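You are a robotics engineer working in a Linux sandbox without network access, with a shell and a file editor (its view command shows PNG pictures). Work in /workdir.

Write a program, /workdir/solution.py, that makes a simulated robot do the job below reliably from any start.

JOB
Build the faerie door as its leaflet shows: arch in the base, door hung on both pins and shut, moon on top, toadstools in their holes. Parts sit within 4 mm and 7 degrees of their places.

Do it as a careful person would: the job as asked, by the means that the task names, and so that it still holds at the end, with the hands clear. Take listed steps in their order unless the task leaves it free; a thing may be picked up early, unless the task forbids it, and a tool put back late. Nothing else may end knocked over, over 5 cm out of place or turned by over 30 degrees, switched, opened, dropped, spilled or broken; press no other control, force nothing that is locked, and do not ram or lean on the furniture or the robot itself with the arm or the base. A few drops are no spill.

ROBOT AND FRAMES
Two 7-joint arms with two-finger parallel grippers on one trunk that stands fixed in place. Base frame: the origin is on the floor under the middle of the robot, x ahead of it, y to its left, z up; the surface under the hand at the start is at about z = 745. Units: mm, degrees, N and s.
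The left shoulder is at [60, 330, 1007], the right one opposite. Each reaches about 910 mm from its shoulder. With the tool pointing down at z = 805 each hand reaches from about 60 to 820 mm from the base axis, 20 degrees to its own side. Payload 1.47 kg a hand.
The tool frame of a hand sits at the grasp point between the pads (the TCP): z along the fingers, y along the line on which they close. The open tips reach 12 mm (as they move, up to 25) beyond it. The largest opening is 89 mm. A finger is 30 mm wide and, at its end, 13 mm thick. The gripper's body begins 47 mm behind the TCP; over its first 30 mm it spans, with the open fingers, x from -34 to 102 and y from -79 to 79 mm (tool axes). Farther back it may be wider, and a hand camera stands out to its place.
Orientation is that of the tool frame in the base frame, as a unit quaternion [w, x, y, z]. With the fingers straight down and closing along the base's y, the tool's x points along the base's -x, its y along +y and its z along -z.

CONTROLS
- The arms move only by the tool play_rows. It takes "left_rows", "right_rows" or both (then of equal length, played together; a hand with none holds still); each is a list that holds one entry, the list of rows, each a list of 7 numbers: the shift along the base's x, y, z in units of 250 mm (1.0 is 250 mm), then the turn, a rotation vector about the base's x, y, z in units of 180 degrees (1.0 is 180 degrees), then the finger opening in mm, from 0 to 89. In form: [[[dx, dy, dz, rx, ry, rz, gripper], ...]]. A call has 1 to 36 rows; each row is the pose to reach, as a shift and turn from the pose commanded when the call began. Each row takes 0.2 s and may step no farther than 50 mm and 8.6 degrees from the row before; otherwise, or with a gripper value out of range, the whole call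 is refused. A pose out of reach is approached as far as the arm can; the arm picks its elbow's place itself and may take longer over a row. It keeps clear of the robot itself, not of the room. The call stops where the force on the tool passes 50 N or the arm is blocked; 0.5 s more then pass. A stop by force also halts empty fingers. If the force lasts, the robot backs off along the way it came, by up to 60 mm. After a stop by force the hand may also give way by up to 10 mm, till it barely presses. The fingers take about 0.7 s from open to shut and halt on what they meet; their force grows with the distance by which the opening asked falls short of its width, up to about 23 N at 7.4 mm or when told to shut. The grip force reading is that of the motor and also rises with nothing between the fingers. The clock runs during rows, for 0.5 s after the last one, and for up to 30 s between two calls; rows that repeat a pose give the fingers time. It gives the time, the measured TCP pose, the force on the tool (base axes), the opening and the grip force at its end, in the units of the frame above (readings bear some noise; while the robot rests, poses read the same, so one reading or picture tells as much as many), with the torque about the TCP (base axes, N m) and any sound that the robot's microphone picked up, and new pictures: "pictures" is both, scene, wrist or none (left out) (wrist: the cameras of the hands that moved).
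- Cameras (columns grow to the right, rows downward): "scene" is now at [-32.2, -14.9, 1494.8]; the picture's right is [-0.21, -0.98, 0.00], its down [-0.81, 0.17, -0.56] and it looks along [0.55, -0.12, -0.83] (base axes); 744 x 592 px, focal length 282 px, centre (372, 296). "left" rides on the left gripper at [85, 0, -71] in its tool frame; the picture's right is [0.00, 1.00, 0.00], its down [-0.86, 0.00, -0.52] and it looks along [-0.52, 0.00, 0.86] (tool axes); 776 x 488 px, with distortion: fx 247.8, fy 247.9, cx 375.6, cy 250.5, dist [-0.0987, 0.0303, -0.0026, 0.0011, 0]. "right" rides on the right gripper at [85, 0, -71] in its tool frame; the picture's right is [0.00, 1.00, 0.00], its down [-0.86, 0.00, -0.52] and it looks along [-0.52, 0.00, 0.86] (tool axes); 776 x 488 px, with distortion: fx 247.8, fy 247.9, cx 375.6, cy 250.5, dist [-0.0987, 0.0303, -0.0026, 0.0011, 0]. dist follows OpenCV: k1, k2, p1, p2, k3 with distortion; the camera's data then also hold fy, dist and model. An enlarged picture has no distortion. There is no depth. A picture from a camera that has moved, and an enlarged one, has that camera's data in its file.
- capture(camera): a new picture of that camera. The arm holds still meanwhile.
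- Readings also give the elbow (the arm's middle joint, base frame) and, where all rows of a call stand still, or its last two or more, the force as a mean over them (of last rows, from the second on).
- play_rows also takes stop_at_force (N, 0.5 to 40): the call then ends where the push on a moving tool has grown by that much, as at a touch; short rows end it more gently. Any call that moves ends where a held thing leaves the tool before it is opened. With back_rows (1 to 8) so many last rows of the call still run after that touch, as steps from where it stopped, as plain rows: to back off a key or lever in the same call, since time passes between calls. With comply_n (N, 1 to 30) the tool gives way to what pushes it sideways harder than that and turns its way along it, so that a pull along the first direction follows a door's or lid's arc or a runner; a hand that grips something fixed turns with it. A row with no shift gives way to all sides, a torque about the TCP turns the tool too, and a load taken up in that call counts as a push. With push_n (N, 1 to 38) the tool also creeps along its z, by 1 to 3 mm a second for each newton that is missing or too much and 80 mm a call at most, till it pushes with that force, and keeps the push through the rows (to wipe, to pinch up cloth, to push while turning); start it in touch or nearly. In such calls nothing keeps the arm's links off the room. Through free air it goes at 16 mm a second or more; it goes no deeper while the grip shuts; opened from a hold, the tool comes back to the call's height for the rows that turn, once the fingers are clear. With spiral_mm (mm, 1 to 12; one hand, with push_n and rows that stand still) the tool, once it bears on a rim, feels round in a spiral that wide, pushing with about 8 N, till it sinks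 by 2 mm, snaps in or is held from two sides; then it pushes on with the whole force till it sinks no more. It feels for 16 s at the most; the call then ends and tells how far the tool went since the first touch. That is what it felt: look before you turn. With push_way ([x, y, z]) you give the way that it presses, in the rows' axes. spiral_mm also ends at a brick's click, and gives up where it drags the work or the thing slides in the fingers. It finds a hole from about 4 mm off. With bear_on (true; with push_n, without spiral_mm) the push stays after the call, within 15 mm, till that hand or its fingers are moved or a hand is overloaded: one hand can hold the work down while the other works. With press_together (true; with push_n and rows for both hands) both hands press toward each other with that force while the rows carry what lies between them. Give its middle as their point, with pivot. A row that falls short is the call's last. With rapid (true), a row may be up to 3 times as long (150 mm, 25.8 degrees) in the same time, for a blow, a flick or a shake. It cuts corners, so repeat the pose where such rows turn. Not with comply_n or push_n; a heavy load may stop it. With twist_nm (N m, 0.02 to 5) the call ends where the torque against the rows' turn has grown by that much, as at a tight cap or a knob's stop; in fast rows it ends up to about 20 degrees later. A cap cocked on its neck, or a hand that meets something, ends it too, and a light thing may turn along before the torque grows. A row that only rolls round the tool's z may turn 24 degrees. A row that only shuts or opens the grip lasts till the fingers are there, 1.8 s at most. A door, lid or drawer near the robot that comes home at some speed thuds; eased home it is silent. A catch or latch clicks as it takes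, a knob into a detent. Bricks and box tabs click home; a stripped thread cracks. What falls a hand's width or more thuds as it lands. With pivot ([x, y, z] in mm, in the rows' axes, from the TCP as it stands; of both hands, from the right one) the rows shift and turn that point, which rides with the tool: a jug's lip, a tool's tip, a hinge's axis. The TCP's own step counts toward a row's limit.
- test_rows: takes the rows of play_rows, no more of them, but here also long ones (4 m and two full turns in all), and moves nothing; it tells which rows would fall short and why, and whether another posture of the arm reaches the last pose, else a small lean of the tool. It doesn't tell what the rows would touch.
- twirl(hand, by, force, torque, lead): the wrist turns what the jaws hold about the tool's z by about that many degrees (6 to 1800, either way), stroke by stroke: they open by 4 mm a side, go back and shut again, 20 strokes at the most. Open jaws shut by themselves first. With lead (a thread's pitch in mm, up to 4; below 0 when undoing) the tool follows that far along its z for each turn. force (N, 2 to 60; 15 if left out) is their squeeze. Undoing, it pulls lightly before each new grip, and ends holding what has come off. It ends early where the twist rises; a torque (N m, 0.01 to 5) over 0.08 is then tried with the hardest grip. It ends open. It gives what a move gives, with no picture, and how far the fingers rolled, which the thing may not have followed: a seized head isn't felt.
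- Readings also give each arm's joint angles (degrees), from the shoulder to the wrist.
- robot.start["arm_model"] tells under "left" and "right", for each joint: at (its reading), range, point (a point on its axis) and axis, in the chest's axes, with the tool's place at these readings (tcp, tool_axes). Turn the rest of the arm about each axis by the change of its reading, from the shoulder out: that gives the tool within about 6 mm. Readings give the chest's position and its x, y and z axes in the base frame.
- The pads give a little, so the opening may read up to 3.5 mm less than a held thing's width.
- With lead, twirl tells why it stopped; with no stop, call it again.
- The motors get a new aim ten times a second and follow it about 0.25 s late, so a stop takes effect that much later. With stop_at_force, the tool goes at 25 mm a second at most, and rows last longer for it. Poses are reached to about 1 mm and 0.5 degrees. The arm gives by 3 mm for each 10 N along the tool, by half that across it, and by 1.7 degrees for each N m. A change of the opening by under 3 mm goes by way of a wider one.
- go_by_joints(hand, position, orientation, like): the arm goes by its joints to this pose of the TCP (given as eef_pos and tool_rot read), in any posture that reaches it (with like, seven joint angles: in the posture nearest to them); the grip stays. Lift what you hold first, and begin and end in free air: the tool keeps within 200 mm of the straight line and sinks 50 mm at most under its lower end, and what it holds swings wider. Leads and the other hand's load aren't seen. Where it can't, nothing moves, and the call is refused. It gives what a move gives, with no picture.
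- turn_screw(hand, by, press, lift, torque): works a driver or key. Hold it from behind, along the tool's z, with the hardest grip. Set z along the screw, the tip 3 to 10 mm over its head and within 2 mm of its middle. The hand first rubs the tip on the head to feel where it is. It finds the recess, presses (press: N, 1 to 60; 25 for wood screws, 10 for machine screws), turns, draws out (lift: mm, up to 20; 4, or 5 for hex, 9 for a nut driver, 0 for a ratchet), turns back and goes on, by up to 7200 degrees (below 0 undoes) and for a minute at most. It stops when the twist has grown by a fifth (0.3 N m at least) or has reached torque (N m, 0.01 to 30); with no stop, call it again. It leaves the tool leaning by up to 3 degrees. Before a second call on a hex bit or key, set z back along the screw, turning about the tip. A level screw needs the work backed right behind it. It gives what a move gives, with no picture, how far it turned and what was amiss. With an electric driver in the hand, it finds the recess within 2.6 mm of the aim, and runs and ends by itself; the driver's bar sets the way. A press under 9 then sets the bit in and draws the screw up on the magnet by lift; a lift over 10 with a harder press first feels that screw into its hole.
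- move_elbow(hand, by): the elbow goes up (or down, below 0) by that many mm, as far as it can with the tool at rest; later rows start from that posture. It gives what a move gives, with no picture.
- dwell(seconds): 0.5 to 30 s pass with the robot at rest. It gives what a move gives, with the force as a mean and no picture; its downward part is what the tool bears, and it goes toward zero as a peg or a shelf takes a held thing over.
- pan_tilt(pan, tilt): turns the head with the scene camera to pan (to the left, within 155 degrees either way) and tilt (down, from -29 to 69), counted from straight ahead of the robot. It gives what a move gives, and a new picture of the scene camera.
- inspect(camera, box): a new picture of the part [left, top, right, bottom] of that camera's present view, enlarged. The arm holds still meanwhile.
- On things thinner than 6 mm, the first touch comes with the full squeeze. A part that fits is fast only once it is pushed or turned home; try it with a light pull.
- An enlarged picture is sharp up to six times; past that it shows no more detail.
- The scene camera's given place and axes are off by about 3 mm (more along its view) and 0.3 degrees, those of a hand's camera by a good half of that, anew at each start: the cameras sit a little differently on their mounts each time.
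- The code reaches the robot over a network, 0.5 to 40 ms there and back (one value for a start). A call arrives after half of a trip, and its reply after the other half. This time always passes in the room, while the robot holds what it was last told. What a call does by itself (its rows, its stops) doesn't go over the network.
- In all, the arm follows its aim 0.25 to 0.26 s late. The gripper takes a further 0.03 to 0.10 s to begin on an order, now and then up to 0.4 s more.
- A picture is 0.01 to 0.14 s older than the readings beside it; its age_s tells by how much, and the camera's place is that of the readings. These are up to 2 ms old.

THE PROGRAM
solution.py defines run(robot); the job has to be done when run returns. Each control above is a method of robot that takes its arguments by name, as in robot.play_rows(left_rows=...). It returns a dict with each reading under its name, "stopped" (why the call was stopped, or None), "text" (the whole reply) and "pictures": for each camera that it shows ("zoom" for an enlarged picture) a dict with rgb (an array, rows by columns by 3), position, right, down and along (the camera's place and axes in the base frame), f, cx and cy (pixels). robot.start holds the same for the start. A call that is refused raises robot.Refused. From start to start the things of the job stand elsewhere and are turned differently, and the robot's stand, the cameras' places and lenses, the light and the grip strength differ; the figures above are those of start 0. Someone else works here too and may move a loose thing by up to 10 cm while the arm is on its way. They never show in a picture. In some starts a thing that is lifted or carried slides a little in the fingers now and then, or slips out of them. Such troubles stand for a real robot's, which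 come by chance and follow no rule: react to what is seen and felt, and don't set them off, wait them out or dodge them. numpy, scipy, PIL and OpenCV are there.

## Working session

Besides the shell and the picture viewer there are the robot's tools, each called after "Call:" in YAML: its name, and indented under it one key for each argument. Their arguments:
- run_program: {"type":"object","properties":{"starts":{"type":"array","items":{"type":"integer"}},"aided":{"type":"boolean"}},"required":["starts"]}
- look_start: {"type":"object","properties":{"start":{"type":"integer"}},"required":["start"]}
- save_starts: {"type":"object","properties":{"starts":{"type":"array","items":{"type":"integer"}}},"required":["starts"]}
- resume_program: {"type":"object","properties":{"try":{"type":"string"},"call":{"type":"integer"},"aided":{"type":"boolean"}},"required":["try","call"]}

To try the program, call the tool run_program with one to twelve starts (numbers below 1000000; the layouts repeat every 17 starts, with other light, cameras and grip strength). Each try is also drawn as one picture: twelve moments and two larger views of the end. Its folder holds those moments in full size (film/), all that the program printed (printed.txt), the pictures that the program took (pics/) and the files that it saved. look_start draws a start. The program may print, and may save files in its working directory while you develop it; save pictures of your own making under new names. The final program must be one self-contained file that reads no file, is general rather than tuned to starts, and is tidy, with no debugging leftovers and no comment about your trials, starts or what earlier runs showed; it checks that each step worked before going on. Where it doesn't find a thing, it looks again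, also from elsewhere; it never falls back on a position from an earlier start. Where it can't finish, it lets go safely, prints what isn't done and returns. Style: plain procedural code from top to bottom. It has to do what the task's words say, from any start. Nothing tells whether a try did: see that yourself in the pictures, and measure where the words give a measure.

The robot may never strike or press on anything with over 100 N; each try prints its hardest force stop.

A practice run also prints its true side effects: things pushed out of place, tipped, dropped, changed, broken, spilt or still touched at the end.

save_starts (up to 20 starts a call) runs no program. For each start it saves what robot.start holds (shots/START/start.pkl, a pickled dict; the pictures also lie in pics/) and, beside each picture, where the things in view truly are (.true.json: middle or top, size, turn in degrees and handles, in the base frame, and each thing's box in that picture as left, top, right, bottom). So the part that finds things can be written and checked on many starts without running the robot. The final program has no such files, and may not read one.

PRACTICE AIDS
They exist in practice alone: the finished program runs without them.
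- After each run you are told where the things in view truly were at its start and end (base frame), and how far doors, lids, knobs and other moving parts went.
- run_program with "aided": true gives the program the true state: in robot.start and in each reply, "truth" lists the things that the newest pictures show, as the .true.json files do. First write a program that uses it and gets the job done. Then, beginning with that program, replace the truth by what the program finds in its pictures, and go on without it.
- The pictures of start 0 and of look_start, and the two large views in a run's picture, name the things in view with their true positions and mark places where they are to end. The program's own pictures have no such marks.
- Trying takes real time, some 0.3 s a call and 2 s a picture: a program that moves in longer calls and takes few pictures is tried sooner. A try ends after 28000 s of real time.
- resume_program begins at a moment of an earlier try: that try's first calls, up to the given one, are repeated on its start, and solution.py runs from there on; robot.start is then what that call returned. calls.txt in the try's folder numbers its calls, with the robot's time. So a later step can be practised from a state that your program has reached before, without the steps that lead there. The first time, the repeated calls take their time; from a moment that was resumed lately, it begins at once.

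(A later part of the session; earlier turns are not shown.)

```bash
cd /workdir; cat dev/src/30_vision.py dev/src/90_dev.py
```

```text
# ---------------------------------------------------------------- pictures

# Hue, saturation and brightness of each paint, with the table top taken as white.
COLOURS = dict(stone=((12, 68), (0.07, 0.33), (0.15, 0.85)), teal=((155, 205), (0.27, 2), (0.12, 2)),
               gold=((30, 54), (0.64, 2), (0.15, 3)), red=((-14, 14), (0.5, 2), (0.15, 3)),
               purple=((252, 305), (0.24, 2), (0.12, 2)), moss=((64, 100), (0.27, 0.62), (0.12, 0.9)),
               wood=((20, 46), (0.27, 0.64), (0.4, 3)), iron=((-180, 540), (-1, 2), (-1, 0.27)),
               cream=((22, 62), (0.1, 0.33), (0.55, 3)), paper=((-180, 540), (-1, 0.2), (0.95, 3)),
               ink=((-180, 540), (-1, 2), (-1, 0.6)), table=((-180, 540), (-1, 0.14), (0.55, 1.5)), plain=((0, 0), (2, 2), (0, 0)))


def likeness(rgb, paint):
    """From 0 to 1: how much each colour looks like a paint."""
    h, s, v = np.moveaxis(cv2.cvtColor(rgb, cv2.COLOR_RGB2HSV), -1, 0)
    hues, sats, values = COLOURS[PAINTS[paint]]
    h = (h - np.mean(hues) + 180) % 360 - 180 + np.mean(hues)
    like = 1.0
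    for channel, (low, high), soft in ((h, hues, 8), (s, sats, 0.07), (v, values, 0.14)):
        like = like * np.clip(np.minimum(channel - low, high - channel) / soft + 0.5, 0, 1)
    return like.astype(np.float32)


def paint_map(shot, paint):
    if paint not in shot['maps']:
        shot['maps'][paint] = likeness(shot['rgb'], paint)
    return shot['maps'][paint]


def project(shot, points):
    """Pixels and depths of points in the base frame."""
    local = apply(inverse(shot['camera']), points)
    depth = np.maximum(local[..., 2], 1.0)
    return local[..., :2] / depth[..., None] * shot['f'] + shot['centre'], depth


def framed(shot, pixels, margin=0):
    return ((pixels >= margin) & (pixels <= np.array(shot['rgb'].shape[1::-1]) - 1 - margin)).all(axis=-1)


def lookup(image, pixels, outside=0.0):
    u, v = np.moveaxis(np.rint(np.clip(pixels, -1, 9999)).astype(int), -1, 0)
    inside = (u >= 0) & (v >= 0) & (u < image.shape[1]) & (v < image.shape[0])
    return np.where(inside, image[v * inside, u * inside], outside)


def outline_mask(shot, shape, T, grow=0):
    mask = np.zeros(shot['rgb'].shape[:2], np.uint8)
    for piece in shape['solids']:
        pixels, depth = project(shot, apply(T, piece['hull'].points))
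        if depth.min() > 10:
            cv2.fillConvexPoly(mask, cv2.convexHull(np.rint(pixels).astype(np.int32)), 1)
    return cv2.dilate(mask, np.ones((2 * grow + 1,) * 2, np.uint8)) > 0


def hidden(points, eye, things):
    """Which points lie behind one of the (shape, pose) things, seen from the eye."""
    blocked = np.zeros(len(points), bool)
    starts, ends = points + 2.0 * unit(eye - points), eye + 30.0 * unit(points - eye)
    for shape, T in things:
        middle = apply(T, shape['middle'])
        near = np.linalg.norm(np.cross(unit(points - eye), middle - eye), axis=1) < shape['radius']
        normals, offsets = shape['planes'][:, :3], shape['planes'][:, 3]
        here = apply(inverse(T), starts[near]) @ normals.T + offsets
        slope = apply(inverse(T), ends[near]) @ normals.T + offsets - here
        crossing = -here / np.where(abs(slope) < 1e-9, 1e-9, slope)
        enter = np.maximum.reduceat(np.where(slope < 0, crossing, 0), shape['starts'], axis=1).clip(0)
        leave = np.minimum.reduceat(np.where(slope >= 0, crossing, 1), shape['starts'], axis=1).clip(None, 1)
        blocked[near] |= (enter < leave).any(axis=1)
    return blocked


# ---------------------------------------------------------------- fitting a shape to pictures

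def match_edges(shape, T, shot, reach, others):
    """For each edge sample in view, the likeliest places of that edge in the picture, within reach mm."""
    edges, eye = shape['edges'], shot['camera'][:3, 3]
    towards = unit(apply(inverse(T), eye) - edges[:, :3])
    n1, n2 = edges[:, 6:9], edges[:, 9:12]
    f1, f2, bend = (n1 * towards).sum(axis=1), (n2 * towards).sum(axis=1), (n1 * n2).sum(axis=1)
    border = (f1 * f2 < 0) | ((bend > 0.9999) & (f1 > 0.2))
    crease = (bend < 0.6) & (np.minimum(f1, f2) > 0.15) & (reach < 3)
    points = apply(T, edges[:, :3])
    use = (border | crease) & (abs((edges[:, 3:6] * towards).sum(axis=1)) < 0.97) & framed(shot, project(shot, points)[0], 4)
    use[use] = ~hidden(points[use], eye, [(shape, T), *others, *shot['hands']])
    edges, points, border = edges[use], points[use], border[use]
    if not len(edges):
        return None
    pixels, depth = project(shot, points)
    along = unit(project(shot, points + 0.1 * edges[:, 3:6] @ T[:3, :3].T)[0] - pixels)
    across = along[:, ::-1] * (1, -1)
    outward = project(shot, points + 0.1 * edges[:, 12:15] @ T[:3, :3].T)[0] - pixels
    across *= np.where((across * outward).sum(axis=1) < 0, -1, 1)[:, None]
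    pitch = np.maximum(reach * shot['f'] / depth / 14, 0.6)
    offsets = pitch[:, None] * np.arange(-18, 19)
    profile = 0
    for aside in (-1.5, 0, 1.5):
        grid = ((pixels + aside * along)[:, None] + offsets[..., None] * across[:, None]).astype(np.float32)
        profile = profile + cv2.remap(shot['rgb'], grid, None, cv2.INTER_LINEAR, borderMode=cv2.BORDER_REPLICATE) / 3
    like = np.zeros(offsets.shape, np.float32)
    for paint in np.unique(edges[:, 15]).astype(int):
        like[edges[:, 15] == paint] = likeness(profile[edges[:, 15] == paint], paint)
    rise = np.linalg.norm(profile[:, 5:-3] - profile[:, 3:-5], axis=2)
    contrast = rise / (profile[:, 4:-4].mean(axis=2) + 0.15)
    ends_here = like[:, :-8] * (1 - like[:, 8:])
    worth = contrast ** 2 / (contrast ** 2 + 0.12 ** 2) * np.where(border[:, None], 0.25 + 0.75 * ends_here, 0.3)
    before, peak, after = rise[:, :-2], rise[:, 1:-1], rise[:, 2:]
    worth = worth[:, 1:-1] * ((peak >= before) & (peak > after)) * np.sqrt(peak / (peak.max(axis=1, keepdims=True) + 1e-6))
    place = offsets[:, 5:-5] + pitch[:, None] * (after - before) / (2 * np.maximum(2 * peak - before - after, 1e-6))
    best = np.argsort(-worth, axis=1)[:, :3]
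    return dict(shot=shot, local=edges[:, :3], across=across, border=border, worth=np.take_along_axis(worth, best, 1),
                place=np.take_along_axis(place, best, 1) + (pixels * across).sum(axis=1)[:, None])


def misfits(match, T, spread):
    """Each sample's distance to its best match in mm, that match's weight, and the way to move it there."""
    shot, across = match['shot'], match['across']
    points = apply(T, match['local'])
    pixels, depth = project(shot, points)
    miss = (match['place'] - (pixels * across).sum(axis=1)[:, None]) * (depth / shot['f'])[:, None]
    spread = np.maximum(spread, 0.6 * depth / shot['f'])[:, None]
    weight = match['worth'] / (1 + (miss / spread) ** 2) ** 2
    pick = np.arange(len(miss)), weight.argmax(axis=1)
    ways = np.c_[across, -((pixels - shot['centre']) * across).sum(axis=1) / shot['f']] @ shot['camera'][:3, :3].T
    return miss[pick], weight[pick], points, ways


def fit(shape, T, shots, reaches=(6, 3, 1.5), doubt=(20, 20, 20, 20, 20, 20), axes=np.eye(3), others=(), mount=0):
    """Moves a shape from T till its edges lie on those in the pictures.

    doubt says how far T may be off along and about the given axes. With mount over 0, the camera's
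    place on its mount is fitted too. Gives the pose, the share of edges that were met, and the mount's correction.
    """
    frame = np.kron(np.eye(2), axes)
    prior = np.diag(np.r_[np.zeros(6), 1 / (mount * np.array([2, 2, 3, 0.2, 0.2, 0.2]) + 1e-4) ** 2])
    prior[:6, :6] = frame @ np.diag(1 / np.array(doubt, float) ** 2) @ frame.T
    if 'round' in shape:
        prior[3:6, 3:6] += 100 * np.outer(T[:3, 2], T[:3, 2])
    moved, matches, correction = np.zeros(12), [], np.eye(4)
    cameras, shots = [shot['camera'] for shot in shots], [dict(shot) for shot in shots]
    for reach in reaches:
        matches = [m for m in (match_edges(shape, T, shot, reach, others) for shot in shots) if m]
        for spread in reach * np.array([0.8, 0.55, 0.4, 0.3, 0.25]):
            middle = apply(T, shape['middle'])
            normal, pull = prior.copy(), -prior @ moved
            for match in matches:
                miss, weight, points, ways = misfits(match, T, spread)
                eye, axes_of_camera = match['shot']['camera'][:3, 3], match['shot']['camera'][:3, :3]
                J = np.c_[ways, np.radians(np.cross(points - middle, ways)), -ways @ axes_of_camera,
                          -np.radians(np.cross(points - eye, ways)) @ axes_of_camera]
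                normal += J.T * weight @ J / 0.7 ** 2
                pull += J.T * weight @ miss / 0.7 ** 2
            step = np.linalg.solve(normal, pull)
            moved += step
            T = pose(middle + step[:3], turn(step[3:6])) @ shifted(T, -middle)
            correction = pose(moved[6:9], turn(moved[9:]))
            for shot, camera in zip(shots, cameras):
                shot['camera'] = camera @ correction
    met = [misfits(match, T, 0.6)[1][match['border']] for match in matches]
    met = np.concatenate(met + [np.zeros(5)])
    return T, float(np.minimum(met * 2, 1).mean()), correction


def colour_share(shape, T, shots, others, paint):
    """Of the shape's visible skin that has this paint, the share that shows it in the pictures; a half if none is visible."""
    skin = shape['skin'][shape['skin'][:, 6] == paint][:400]
    points, met, seen = apply(T, skin[:, :3]), 1, 2
    for shot in shots:
        eye, pixels = shot['camera'][:3, 3], project(shot, points)[0]
        facing = (skin[:, 3:6] @ T[:3, :3].T * unit(eye - points)).sum(axis=1).clip(0) * framed(shot, pixels)
        facing[facing > 0] *= ~hidden(points[facing > 0], eye, [(shape, T), *others, *shot['hands']])
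        met, seen = met + facing @ lookup(paint_map(shot, paint), pixels), seen + facing.sum()
    return float(met / seen)


# ---------------------------------------------------------------- searching pictures for a shape

def evidence(shape, shot, others):
    """For each paint of a shape: 1 where the picture shows it, -1 where it shows that the shape is not there."""
    maps = np.array([paint_map(shot, paint) for paint in np.unique(painted(shape)[:, 6]).astype(int)])
    if 'backdrop' in shape:  # the board and the table round it: any other colour may be a thing that stands on them
        return maps - maps[::-1]
    against = 1 - maps.max(axis=0)
    for other, T in [*others, *shot['hands']]:
        against[outline_mask(shot, other, T, 2)] = 0
    return maps - against


def painted(shape):
    return shape['skin'][shape['skin'][:, 6] != PAINTS.index('plain')]


def shrunk(image, shot, mm):
    """A picture averaged over cells some mm wide and framed with zeros, and the cells' width in pixels."""
    cell = max(1, round(mm * shot['f'] / shot['range']))
    rows, columns = np.array(image.shape) // cell
    small = cv2.resize(image[:rows * cell, :columns * cell], (columns, rows), interpolation=cv2.INTER_AREA)
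    return np.pad(cv2.blur(small, (3, 3)), 1), cell


def coverage(skin, layers, Rs, ps, shots, maps):
    """How well skin points would cover their paints in the pictures, for many poses at once."""
    total, points = 0, np.float32(np.c_[skin[:, :3], np.ones(len(skin))].T)
    for shot, (images, cell) in zip(shots, maps):
        (u0, v0), f, (_, rows, columns) = (shot['centre'] + 0.5) / cell + 1, shot['f'] / cell, images.shape
        lens = np.array([[f, 0, u0], [0, f, v0], [0, 0, 1]]) @ shot['camera'][:3, :3].T
        away = ps - shot['camera'][:3, 3]
        matrices = np.float32(lens @ np.concatenate([Rs, away[..., None]], axis=2)).transpose(1, 0, 2)
        u, v, depth = (matrices.reshape(-1, 4) @ points).reshape(3, len(ps), -1)
        near = 1 / np.maximum(depth, 20)
        cells = (v * near).clip(0, rows - 1).astype('i4') * columns + (u * near).clip(0, columns - 1).astype('i4')
        facing = np.float32(np.einsum('pi,pij->pj', -unit(away), Rs)) @ np.float32(skin[:, 3:6].T)
        weight = facing.clip(0) * np.minimum(np.float32(shot['range']) * near, 1.3) ** 2
        total = total + (images.take(cells + layers * rows * columns) * weight).sum(axis=1)
    return 4 * total / len(skin) / len(shots)


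def climb(shape, Rs, ps, shots, others, shifts=np.eye(3), turns=np.eye(3)):
    """Improves many guesses by random steps along and about the given axes; gives the best that differ."""
    middle = (ps + Rs @ shape['middle']).mean(axis=0)
    shots = [dict(shot, range=np.linalg.norm(shot['camera'][:3, 3] - middle)) for shot in shots]
    sharp, skin = [evidence(shape, shot, others) for shot in shots], painted(shape)
    layers = np.unique(skin[:, 6], return_inverse=True)[1]
    for scale, keep, count in ((0.25, 160, 70), (0.12, 60, 120), (0.06, 30, 200), (0.025, 30, 400)):
        mm = scale * shape['radius']
        maps = [[shrunk(image, shot, mm / 5) for image in images] for shot, images in zip(shots, sharp)]
        maps = [(np.array([image for image, _ in pairs]), pairs[0][1]) for pairs in maps]
        scores = coverage(skin[:count], layers[:count], Rs, ps, shots, maps)
        for size in (1.3, 1, 0.5) * 4:
            spin = Rotation.from_rotvec(RANDOM.normal(0, 1.2 * size * scale, (len(ps), len(turns))) @ turns).as_matrix()
            new_Rs = spin @ Rs
            new_ps = ps + (Rs - new_Rs) @ shape['middle'] + RANDOM.normal(0, 0.7 * size * mm, (len(ps), len(shifts))) @ shifts
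            new = coverage(skin[:count], layers[:count], new_Rs, new_ps, shots, maps)
            better = new > scores
            Rs, ps, scores = np.where(better[:, None, None], new_Rs, Rs), np.where(better[:, None], new_ps, ps), np.maximum(new, scores)
        order = np.argsort(-scores)[:keep]
        Rs, ps, scores = Rs[order], ps[order], scores[order]
    best = []
    for R, p, score in zip(Rs, ps, scores):
        if all(np.linalg.norm(p - T[:3, 3]) > 0.3 * shape['radius'] or angle(R[:, 2], T[:3, 2]) > 25 for T, _ in best):
            best.append((pose(p, R), float(score)))
    return best[:3]


def colour_spots(shape, shots, points, others, most):
    """The points where the pictures agree best on a patch of the shape's colour."""
    score, seen = np.zeros(len(points)), np.full(len(points), 0.5)
    for shot in shots:
        like, pixels = paint_map(shot, shape['paint']), project(shot, points)[0]
        scale = shot['f'] / np.linalg.norm(shot['camera'][:3, 3] - points.mean(axis=0))
        spot, around = (cv2.blur(like, (2 * round(mm * scale) + 1,) * 2) for mm in (6, 1.5 * shape['radius']))
        open_view = ~np.any([outline_mask(shot, *thing) for thing in [*others, *shot['hands']]], axis=0)
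        score += lookup(spot - around, pixels)
        seen += lookup(np.maximum(open_view, like), pixels)
    score, spots = score / seen, []
    while len(spots) < most and score.max() > 0.15:
        spots.append(points[score.argmax()])
        score[np.linalg.norm(points - spots[-1], axis=1) < 1.3 * shape['radius']] = 0
    return spots


# ======== development logging
import time as _time, pickle as _pickle, os as _os, json as _json, traceback as _tb
_LOG = open('log.txt', 'w', buffering=1)
_os.makedirs('shots', exist_ok=True)
_MOST = [620, 3600]
_D = dict(calls=0, depth=0, n=0, t0=_time.time())
np.set_printoptions(suppress=True, precision=1, linewidth=200)
def _d(x):
    if isinstance(x, np.ndarray) and x.shape == (4, 4):
        return f"<{x[0,3]:.1f},{x[1,3]:.1f},{x[2,3]:.1f} yaw{np.degrees(np.arctan2(x[1,0],x[0,0])):.1f} z({x[0,2]:.3f},{x[1,2]:.3f},{x[2,2]:.2f})>"
    if isinstance(x, dict):
        if 'rgb' in x: return f"#{x.get('n')}"
        if 'kind' in x: return f"grasp{x['kind']}c{x['cost']:.0f}{_d(x['T'])}"
        if 'host' in x: return f"goal({x['host']}{_d(x['seat'])})"
        return '{' + ','.join(f'{k}={_d(v)}' for k, v in list(x.items())[:3]) + '}' if 'planes' not in x else 'shape'
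    if isinstance(x, (list, tuple)): return '[' + ','.join(_d(v) for v in x[:6]) + (f'..{len(x)}' if len(x) > 6 else '') + ']'
    if isinstance(x, np.ndarray): return str(x) if x.size < 8 else f'arr{x.shape}'
    if isinstance(x, float): return f'{x:.2f}'
    return str(x)
def _log(*a): print(f"{_D['calls']:3d} {_time.time()-_D['t0']:4.0f}s " + ' ' * _D['depth'], *a, file=_LOG)
def _wrap(name, enter=True, nargs=3):
    f = globals()[name]
    def g(*a, **k):
        if enter: _log(name, *[_d(x) for x in a[:nargs]], k or '')
        _D['depth'] += 1; t = _time.time()
        try: r = f(*a, **k)
        except Setback as e:
            _log('!!', name, e); raise
        finally: _D['depth'] -= 1
        if not enter: _log(name, *[_d(x) for x in a[:nargs]], '->', _d(r), f'({_time.time()-t:.1f}s)')
        elif r is not None: _log(name, '->', _d(r))
        return r
    globals()[name] = g
for _n in 'take put lower let_go put_down shut_door locate survey calibration_views fit_part unfinished recover line_up'.split(): _wrap(_n, nargs=3)
for _n in 'search search_flat plan_move door_angle next_move'.split(): _wrap(_n, False, 1)
_route = route
def route(*a, **k):
    t = _time.time(); r = _route(*a, **k)
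    if r is None or _time.time() - t > 1.5: _log('route', _d(a[1]), _d(a[3]), r and len(r), f'{_time.time()-t:.1f}s')
    return r
_OFF = dict(base=(0,0,14),arch=(0,-6.3,81),door=(-8,-5,56.5),moon=(0,0,18),red=(0,0,38),purple=(0,0,29),board=(0,0,10.5),leaflet=(0,0,132.5),tray=(0,0,27.5))
_NAMES = {'mossy base':'base','stone arch':'arch','teal faerie door':'door','gold moon topper':'moon','red toadstool':'red','purple toadstool':'purple','faerie door project board':'board','door leaflet':'leaflet','laundry tray':'tray'}
def _truth(name, T):
    for t in _D.get('truth') or ():
        if _NAMES.get(t['name']) == name and T is not None and 'tilt' in t:
            return f"ERR{apply(T,_OFF[name])-t['centre']} tilt{angle(T[:3,2],Z):.1f}/{t['tilt']} yaw{(np.degrees(np.arctan2(T[1,0],T[0,0]))-t['yaw']+180)%360-180:.1f}"
    return ''
_measure = measure
def measure(name, T, shots, *a, **k):
    r = _measure(name, T, shots, *a, **k)
    import sys
    who = sys._getframe(1).f_code.co_name
    if who == '<listcomp>': who = sys._getframe(2).f_code.co_name
    if who == 'measure_part': who = sys._getframe(2 + (sys._getframe(1).f_code.co_name == '<listcomp>')).f_code.co_name
    if who not in ('search', 'measure_hold', 'search_flat'):
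        _log('measure', name, _d(shots), _d(r[0]), f'sure {r[1]:.2f} moved {np.array(apart(T, r[0]))}', _truth(name, r[0]))
        _pickle.dump((name, r[0], [s['n'] for s in shots], dict(WORLD)), open('fits.pkl', 'ab'))
    _D.setdefault('sures', []).append(round(r[1], 2))
    return r
_hold = measure_hold
def measure_hold(hand, host):
    name, G = HELD[hand]; _D['sures'] = []; _D['al'] = []
    change = _hold(hand, host); r = HELD[hand][1]
    _log('hold', name, f"#{_D['n']-2}", _D['al'], 'shift', r[:3,3]-G[:3,3], 'turn', turn_vector(r[:3,:3]@G[:3,:3].T), _D['sures'], _truth(name, tool(hand) @ r))
    _pickle.dump((name, tool(hand) @ r, [_D['n']-2, _D['n']-1, _D['n']], dict(WORLD)), open('fits.pkl', 'ab'))
    return change
_align = align
def align(shot, name, reaches, doubt):
    c, m = _align(shot, name, reaches, doubt)
    _D.setdefault('al', []).append(round(m, 2)); _pickle.dump(c, open(f"shots/{shot['n']}.align", 'wb'))
    if doubt > 1: _log('align', name, c[:3,3], turn_vector(c[:3,:3]).round(2).tolist(), round(m, 2))
    return c, m
_photograph = photograph
def photograph(camera, *a, **k):
    s = _photograph(camera, *a, **k); _D['n'] += 1; s['n'] = _D['n']
    _pickle.dump(dict(jpg=cv2.imencode('.png', _D['raw'])[1], white=WHITE[camera], camera=s['camera'], f=s['f'], centre=s['centre'], cam=camera, mount=MOUNT[camera],
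                      hands=[(round(STATE[h + '_grip_width']), tool(h)) for h in HANDS], world=dict(WORLD), links=[T for _, T in s['hands'][2:]], held=dict(HELD), truth=_D.get('truth')), open(f"shots/{s['n']}.pkl", 'wb'))
    return s
_command = command
def command(control, **k):
    _D['calls'] += 1
    if _D['calls'] > _MOST[0] or _time.time() - _D['t0'] > _MOST[1]: raise RuntimeError('dev guard')
    r = _command(control, **k)
    if control == 'inspect':
        _D['raw'] = r['pictures']['zoom']['rgb']; _D['truth'] = (r.get('truth') or []) + ([] if _D.get('tc') != STATE.get('clock_moved') else _D.get('truth') or []); _D['tc'] = STATE.get('clock_moved')
    else: STATE['clock_moved'] = _D['calls']
    if 'heard' in r.get('text', ''): _log('HEARD', r['text'][r['text'].index('heard'):][:60].split('\n')[0])
    return r
_play = play
def play(hand, poses, opening=None, **k):
    r = _play(hand, poses, opening, **k)
    q = joints(hand); e = tool(hand)[:3,3] - poses[-1][:3,3]
    _log('play', hand[0], len(poses), _d(poses[-1]), 'e', e, f'{apart(tool(hand), poses[-1])[1]:.1f}', 'F', np.array(STATE[hand + '_wrist_force']), 'w', STATE[hand + '_grip_width'], 'q', q.round().astype(int), k.get('stop_at_force', ''), (r or '')[-60:].replace('; the commanded pose is now the measured one', ''), 'SPIRAL' if 'spiral_mm' in k else '')
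    return r
_run = run
def run(robot):
    try: _run(robot)
    except Exception:
        _tb.print_exc(file=_LOG); print(_tb.format_exc()[-900:])
    for n in PARTS:
        try: _log('END', n, _d(inverse(WORLD[homes(n)[0]['host']]) @ WORLD[n]))
        except KeyError: pass
    print('calls', _D['calls'], 'pics', _D['n'], 'clock', STATE.get('clock'), 'real', round(_time.time() - _D['t0']))
```

```bash
cd /workdir; cat dev/src/40_arms.py; cat dev/off.py dev/ed.py dev/mk.sh
```

```text
# ---------------------------------------------------------------- arms

HANDS = ('left', 'right')
DOWN = np.diag([-1.0, 1, -1])
# An idle hand waits here, out of the way and with its camera on the work.
PARKED = dict(left=pose((390, 400, 1170), turn(Z, -75) @ DOWN @ turn(Y, -38)),
              right=pose((370, -330, 1170), turn(Z, 55) @ DOWN @ turn(Y, -36)))
LOWEST_JOINTS = np.array([-170, -110, -1, 15, -165, 14, -167])
HIGHEST_JOINTS = np.array([170, 110, 1, 163, 165, 160, 167])
# How near a hand may come to each thing.
MARGINS = dict(table=0.7, board=0.7, base=1, arch=1, door=2, moon=3, red=3, purple=3, leaflet=6, tray=7,
               clutter=0, walls=0, unknown=0)

STATE = {}  # the robot, and its newest readings
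GRIP = {}   # the opening last asked of each hand
HELD = {}   # for a hand that holds a part: its name, and its pose in the tool frame
WORLD = {}  # the pose of each thing and zone


class Setback(Exception):
    """A step did not go as planned."""


def command(control, **arguments):
    try:
        reply = getattr(STATE['robot'], control)(**arguments)
    except STATE['robot'].Refused as refusal:
        raise Setback(f'{control} was refused: {refusal}')
    STATE.update(reply)
    return reply


def tool(hand):
    w, x, y, z = STATE[hand + '_tool_rot']
    return pose(STATE[hand + '_eef_pos'], Rotation.from_quat([x, y, z, w]).as_matrix())


def joints(hand):
    return np.array(STATE[hand + '_joint angles'], float)


def other_hand(hand):
    return HANDS[hand == 'left']


def forward(hand, q):
    """The tool's pose, and a point on and the direction of each joint's axis."""
    model = STATE['arm_model'][hand]
    R, p = np.array(STATE['chest axes'], float).T, np.array(STATE['chest position'], float)
    points, axes = [], []
    for point, axis, change in zip(np.array(model['point']), np.array(model['axis']), q - model['at']):
        points.append(R @ point + p)
        axes.append(R @ axis)
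        R = R @ turn(axis, change)
        p = points[-1] - R @ point
    return pose(R @ model['tcp'] + p, R @ np.array(model['tool_axes']).T), np.array(points), np.array(axes)


def shoulder(hand):
    return STATE['chest position'] + np.array(STATE['arm_model'][hand]['point'][0]) @ STATE['chest axes']


def solve(hand, T, q):
    """Joint angles near q that bring the tool to T with the elbow upright, or None."""
    free = np.array([1, 1, 0, 1, 1, 1, 1])
    q = q * free + (q[2], 0, 0, 0, 0, 0, 0)
    for _ in range(20):
        now, points, axes = forward(hand, q)
        error = np.r_[(T[:3, 3] - now[:3, 3]) / 300, cv2.Rodrigues(T[:3, :3] @ now[:3, :3].T)[0].ravel()]
        if np.linalg.norm(error) < 0.003:
            return q
        J = np.r_[np.cross(axes, now[:3, 3] - points).T / 300, axes.T] * free
        step = J.T @ np.linalg.solve(J @ J.T + 0.002 * np.eye(6), error)
        q = q + np.degrees(step) * min(1, 0.5 / abs(step).max())
    return None


def posture(hand, T, near=None):
    """Like solve, but within the joints' ranges, or at least no farther out of them than near."""
    if near is None:
        _, points, axes = forward(hand, np.zeros(7))
        x, y, _ = apply(T, (0, 0, -250)) - points[0]
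        near = np.array([np.degrees(np.arctan2(y, x)) * axes[0, 2], 0, 0, 105, 0, 75, 0])
        now, _, axes = forward(hand, near)
        twist = now[:3, :3].T @ T[:3, :3]
        spin = np.degrees(np.arctan2(twist[1, 0] - twist[0, 1], twist[0, 0] + twist[1, 1])) * (axes[6] @ now[:3, 2])
        q = solve(hand, T, near + (0, 0, 0, 0, 0, 0, spin))
        q = q if q is None else (q + 180) % 360 - 180
    else:
        q = solve(hand, T, near)
    inside = q is not None and (q > np.minimum(LOWEST_JOINTS, near - 1)).all() and (q < np.maximum(HIGHEST_JOINTS, near + 1)).all()
    return q if inside else None


def arm_balls(hand, q):
    """Centres and radii of balls that cover the forearm and wrist (the first eight), the upper arm and the hand."""
    T, points, _ = forward(hand, q)
    forearm = [points[3] + share * (points[5] - points[3]) for share in np.linspace(0, 1, 6)]
    wrist = apply(T, [(0, 0, -265), (0, 0, -200)])
    rest = [points[1], (points[1] + points[3]) / 2, *apply(T, [(0, 0, -90), (75, 0, -90), (0, 0, -10)])]
    return np.array([*forearm, *wrist, *rest]), np.array([80, 75, 70, 65, 65, 65, 60, 55, 80, 75, 95, 45, 65])


@lru_cache(maxsize=None)
def parked_balls(hand):
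    return arm_balls(hand, posture(hand, PARKED[hand]))


def room(hand, T, q, opening, load=None, ignore=(), extra=0):
    """How many mm the arm, the hand and its load have to spare, up to 25. Loose parts get an extra margin."""
    fingers, (balls, radii) = hand_shape(round(opening)), arm_balls(hand, q)
    theirs, their_radii = parked_balls(other_hand(hand))
    spare = (np.linalg.norm(balls[:, None] - theirs, axis=2) - radii[:, None] - their_radii).min()
    own = apply(T, fingers['points'])
    carried = apply(T @ load[1], SHAPES[load[0]]['points']) if load else np.zeros((0, 3))
    for name, place in WORLD.items():
        shape = SHAPES[name]
        if name in ignore or spare < 0:
            continue
        gap = min(least_gap(shape, place, carried), (gaps(shape, apply(inverse(place), balls[:8])) - radii[:8]).min())
        if shape['radius'] < 100:
            gap = min(gap, least_gap(fingers, T, apply(place, shape['points'])))
        else:
            gap = min(gap, least_gap(shape, place, own))
        spare = min(spare, gap - MARGINS[name] - extra * (name in ('moon', 'red', 'purple')))
    return min(spare, 25.0)


def line(A, B, step=25.0, degrees=7.0):
    distance, turned = apart(A, B)
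    count = int(max(distance / step, turned / degrees)) + 1
    return [between(A, B, (i + 1) / count) for i in range(count)]


def route(hand, start, q0, end, q1, opening, load=None):
    """A low path with room to spare between two poses: up, across and down. None if there is none."""
    first, last = (dict(T=T, q=q, spare=room(hand, T, q, opening, load), cost=0) for T, q in ((start, q0), (end, q1)))

    def walk(poses, q, wanted):
        for T in poses:
            before, q = q, posture(hand, T, q)
            if q is None or abs(q - before).max() > 30:
                return None
            spare = room(hand, T, q, opening, load)
            if spare < wanted(T):
                return None
        return dict(T=T, q=q, spare=spare)

    def tops(foot):
        found = [foot]
        for inward in (0, 0.5):
            way, top = Z + inward * unit((shoulder(hand) - foot['T'][:3, 3]) * (1, 1, 0)), foot
            for rise in (30, 65, 110, 160, 220, 290):
                top = walk(line(top['T'], shifted(foot['T'], rise * way)), top['q'], lambda T: min(foot['spare'] - 1.5, 6))
                if top is None or top['T'][2, 3] > 1200:
                    break
                found.append(dict(top, cost=rise * (1 + inward)))
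        return found

    def across(a, b):
        def wanted(T):
            return min([16] + [top['spare'] - 1.5 + 0.15 * np.linalg.norm((T - top['T'])[:3, 3]) for top in (a, b)])
        count = int(max(apart(a['T'], b['T'])[0] / 25, abs(b['q'] - a['q']).sum() / 7)) + 1
        qs = np.linspace(a['q'], b['q'], count + 1)[1:]
        points = np.linspace(a['T'][:3, 3], b['T'][:3, 3], count + 1)[1:]
        poses = [pose(p, forward(hand, q)[0][:3, :3]) for p, q in zip(points[:-1], qs)] + [b['T']]
        likely = all(walk([poses[i]], qs[i], wanted) for i in {count // 2, count // 4, 3 * count // 4})
        return poses if likely and walk(poses, a['q'], wanted) else None

    direct = min(first['spare'], last['spare']) > 6 and across(first, last)
    if direct:
        return direct
    for a, b in sorted(product(tops(first), tops(last)), key=lambda pair: sum(top['cost'] - 12 * min(top['spare'], 16) for top in pair)):
        poses = across(a, b)
        if poses:
            return line(start, a['T'], 18) + [a['T']] + poses + [b['T']] + line(b['T'], end, 14)
    return None


def play(hand, poses, opening=None, **options):
    """Moves through the poses. Gives why it stopped early, or None."""
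    GRIP[hand] = GRIP[hand] if opening is None else float(opening)
    for first in range(0, len(poses), 36):
        start = tool(hand)
        rows, last = [], start
        for T in poses[first:first + 36]:
            last = line(last, T, 48, 8.4)[0]
            rows.append([*((last[:3, 3] - start[:3, 3]) / 250).tolist(),
                         *(turn_vector(last[:3, :3] @ start[:3, :3].T) / 180).tolist(), GRIP[hand]])
        reply = command('play_rows', **{hand + '_rows': [rows]}, **options)
        if hand in HELD and GRIP[hand] == 0 and ('left the tool' in str(reply['stopped']) or reply[hand + '_grip_width'] < 2):
            raise Setback(f'the {HELD.pop(hand)[0]} left the fingers')
        if reply['stopped']:
            return reply['stopped']
    return None


def follow(hand, poses, opening=None):
    stopped = play(hand, poses + poses[-1:], opening)
    distance, turned = apart(tool(hand), poses[-1])
    if stopped or distance > 8 or turned > 4:
        raise Setback(f'the {hand} arm did not get there ({stopped})')


def settle(hand, T, **options):
    """A short straight move, corrected till the tool reads T as nearly as the joints allow."""
    for _ in range(3):
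        stopped = play(hand, line(tool(hand), T, 4 if options else 12, 3), **options)
        distance, turned = apart(tool(hand), T)
        if stopped or (distance < 0.8 and turned < 0.5):
            return stopped
    return None


def feel(hand, T, step, force):
    """Goes straight to T in short steps, but no farther than a touch. Gives whether it touched."""
    return bool(play(hand, line(tool(hand), T, step, 2), stop_at_force=force))


def swing(hand, T):
    """Goes to T by the joints, with the elbow upright. For free air only."""
    x, y, z, w = Rotation.from_matrix(T[:3, :3]).as_quat().tolist()
    like = posture(hand, T)
    command('go_by_joints', hand=hand, position=T[:3, 3].tolist(), orientation=[w, x, y, z],
            like=(joints(hand) if like is None else like).tolist())


def parked(hand):
    return max(apart(tool(hand), PARKED[hand])) < 10


def way_to(hand, T, opening):
    """How the hand and its load get to T: the pose to swing out to if it is parked, and the path on. None if there is none."""
    q1, load, start = posture(hand, T), HELD.get(hand), tool(hand)
    if q1 is None:
        return None
    if parked(hand):
        ready = posture(hand, pose((440, 110 if hand == 'left' else -110, WORLD['table'][2, 3] + 340), DOWN))
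        q0 = np.r_[ready[:6], q1[6]]
        start = forward(hand, q0)[0]
    else:
        q0 = solve(hand, start, joints(hand))
    poses = route(hand, start, joints(hand) if q0 is None else q0, T, q1, STATE[hand + '_grip_width'] if load else opening, load)
    return poses and (start, poses)


def travel(hand, T, opening=89):
    """Takes the hand and its load to T, with the other arm out of the way. Gives whether there was a clear path."""
    way = way_to(hand, T, opening)
    if way:
        park(other_hand(hand))
        if parked(hand):
            swing(hand, way[0])
        follow(hand, way[1], None if hand in HELD else opening)
        sag = forward(hand, posture(hand, T))[1][3, 2] - forward(hand, joints(hand))[1][3, 2]
        if sag > 35:
            command('move_elbow', hand=hand, by=float(sag))
    return bool(way)


def go_up(hand):
    """Takes the hand up till it is over everything on the table, and towards its shoulder where it would not reach."""
    T, height = tool(hand), WORLD['table'][2, 3] + 270
    if T[2, 3] < height - 5:
        inward = unit((shoulder(hand) - T[:3, 3]) * (1, 1, 0))
        path = line(T, shifted(T, -min(height - T[2, 3], 30) * T[:3, 2]), 8)
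        while path[-1][2, 3] < height - 5:
            steps = [shifted(path[-1], 20 * Z + mm * inward) for mm in (0, 10, 20, 30, 40)]
            postures = [solve(hand, step, joints(hand)) for step in steps]
            path.append(next((step for step, q in zip(steps, postures) if q is not None and q[3] > 40), steps[-1]))
        play(hand, path)


def park(hand):
    if not parked(hand):
        go_up(hand)
        swing(hand, PARKED[hand])
"""offline helpers"""
import sys,pickle,glob,time
sys.path.insert(0,'/workdir/dev')
exec(''.join(open(f).read() for f in sorted(glob.glob('/workdir/dev/src/[123]*.py'))))
from truth import *
np.set_printoptions(suppress=True,precision=2,linewidth=170)
def qT(pr): return pose(pr[0],pr[1])
def white_of(p):
    s=mk(p,np.ones(3))
    g=np.array([(x,y,745) for x in range(250,650,10) for y in range(-400,400,10)],float)
    px=project(s,g)[0];px=px[framed(s,px)].round().astype(int);v=s['rgb'][px[:,1],px[:,0]]
    v=v[v.min(1)>.75*v.max(1)];return np.median(v[v.sum(1)>np.percentile(v.sum(1),40)],0)
def mk(p,white,cal=np.eye(4)):
    C=np.array([p['right'],p['down'],p['along']]).T;u,_,vt=np.linalg.svd(C)
    hands=[]
    if 'L' in p: hands=[(hand_shape(round(p['wl'])),qT(p['L'])),(hand_shape(round(p['wr'])),qT(p['R']))]
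    return dict(rgb=cv2.GaussianBlur(p['rgb'].astype('f4'),(0,0),0.8)/np.float32(white),camera=pose(p['position'],u@vt)@cal,f=p['f'],centre=np.array([p['cx'],p['cy']])-.5,maps={},hands=hands)
def show(shot,items,scale=1,others=(),crop=False):
    im=(np.clip(shot['rgb']*.7,0,1)**.75*255).astype('u1')[...,::-1].copy()
    im=cv2.resize(im,None,fx=scale,fy=scale,interpolation=cv2.INTER_CUBIC);allp=[]
    for shape,T in items:
        m=match_edges(shape,T,shot,1.5,others)
        if not m: continue
        miss,w,pts,_=misfits(m,T,.6)
        px=(project(shot,pts)[0]+.5)*scale-.5;allp.append(px)
        for (u,v),ww,b in zip(px,w,m['border']):
            cv2.circle(im,(int(u*8),int(v*8)),8,((0,255,0) if ww>.25 else (0,0,255)) if b else (255,160,0),-1,cv2.LINE_AA,3)
    if crop and allp:
        p=np.vstack(allp);a=np.maximum(p.min(0)-15,0).astype(int);b=(p.max(0)+15).astype(int);im=im[a[1]:b[1],a[0]:b[0]]
    return im
def sheet(ims,cols,out='/tmp/a.png',w=600,h=450):
    M=np.zeros((h*((len(ims)+cols-1)//cols),w*cols,3),'u1')
    for k,i in enumerate(ims):
        s=min(w/i.shape[1],h/i.shape[0]);i=cv2.resize(i,(int(i.shape[1]*s),int(i.shape[0]*s)),interpolation=cv2.INTER_AREA if s<1 else cv2.INTER_CUBIC)
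        M[h*(k//cols):h*(k//cols)+i.shape[0],w*(k%cols):w*(k%cols)+i.shape[1]]=i
    cv2.imwrite(out,M)
def desc(T): return f"{T[:3,3].round(1)} rv{turn_vector(T[:3,:3]).round(1)}"
def load7(s):
    import json
    d=pickle.load(open(f'/workdir/runs/007_start{s}/out.pkl','rb'))
    W={'scene':white_of(d['scenez']),'left':white_of(d['L10']),'right':white_of(d['R-10'])}
    th=sum([json.load(open(f'/workdir/shots/{s}/pics/000_{c}.true.json'))['things'] for c in ('scene','left','right')],[])
    return d,W,truth_poses(th,globals())
def find_flat(name,shots,z,yaws,others=()):
    shape=SHAPES[name];n=1500
    Rs=Rotation.from_euler('z',RANDOM.uniform(*yaws,(n,1)),degrees=True).as_matrix()
    ps=np.c_[RANDOM.uniform(300,900 if name=='leaflet' else 700,n),RANDOM.uniform(-400,400,n),np.full(n,z)]
    out=[]
    for T,sc in climb(shape,Rs,ps,shots,others,np.array([X,Y]),np.array([Z])):
        for Tw in (T,T@pose(R=turn(Z,180)))[:1+(name=='base')]:
            F,q,_=fit(shape,Tw,shots,(16,8,4,2),(20,20,.3,.03,.03,10),others=others);out.append((q*sc,sc,q,F))
    return sorted(out,key=lambda o:-o[0])
def load(run,n):
    d=pickle.load(open(f'/workdir/runs/{run}'+f'/shots/{n}.pkl','rb'))
    raw=cv2.imdecode(d['jpg'],1)
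    al=glob.glob(f'/workdir/runs/{run}/shots/{n}.align')
    if al: d['camera']=d['camera']@pickle.load(open(al[0],'rb'))
    d.update(rgb=cv2.GaussianBlur(np.float32(raw),(0,0),0.8)/d['white'],maps={},tools=[T for _,T in d['hands']],hands=[(hand_shape(w),T) for w,T in d['hands']]+[(ARM_LINK,T) for T in d.get('links',[])],n=n,raw=raw)
    return d
def fits(run):
    f=open(f'/workdir/runs/{run}'+'/fits.pkl','rb');out=[]
    while 1:
        try: out.append(pickle.load(f))
        except EOFError: return out
def sub(f, *pairs):
    p=f'/workdir/dev/src/{f}'; import glob; p=glob.glob(p+'*')[0]; s=open(p).read()
    for a,b in zip(pairs[::2],pairs[1::2]):
        assert s.count(a)==1,(f,s.count(a),a[:80]); s=s.replace(a,b)
    open(p,'w').write(s)
def fn(f, name, new):
    """replace a whole top-level function"""
    import glob,re; p=glob.glob(f'/workdir/dev/src/{f}*')[0]; s=open(p).read()
    m=re.search(r'^def '+name+r'\(.*?(?=^\S|\Z)',s.replace('\n\n\n','\n\n\n'),re.S|re.M) 
    start=m.start(); rest=s[start:]; k=re.search(r'\n\n\n',rest); end=start+(k.start() if k else len(rest.rstrip('\n')))
    s=s[:start]+new.strip('\n')+s[end:] if new.strip() else s[:start]+s[end+3:]
    open(p,'w').write(s)
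#!/bin/bash
cd /workdir
if [ "$1" = final ]; then cat dev/src/[1-7]*.py > solution.py; else cat dev/src/[1-9]*.py "$@" > solution.py; fi
python3 -m py_compile solution.py && wc -l solution.py
```

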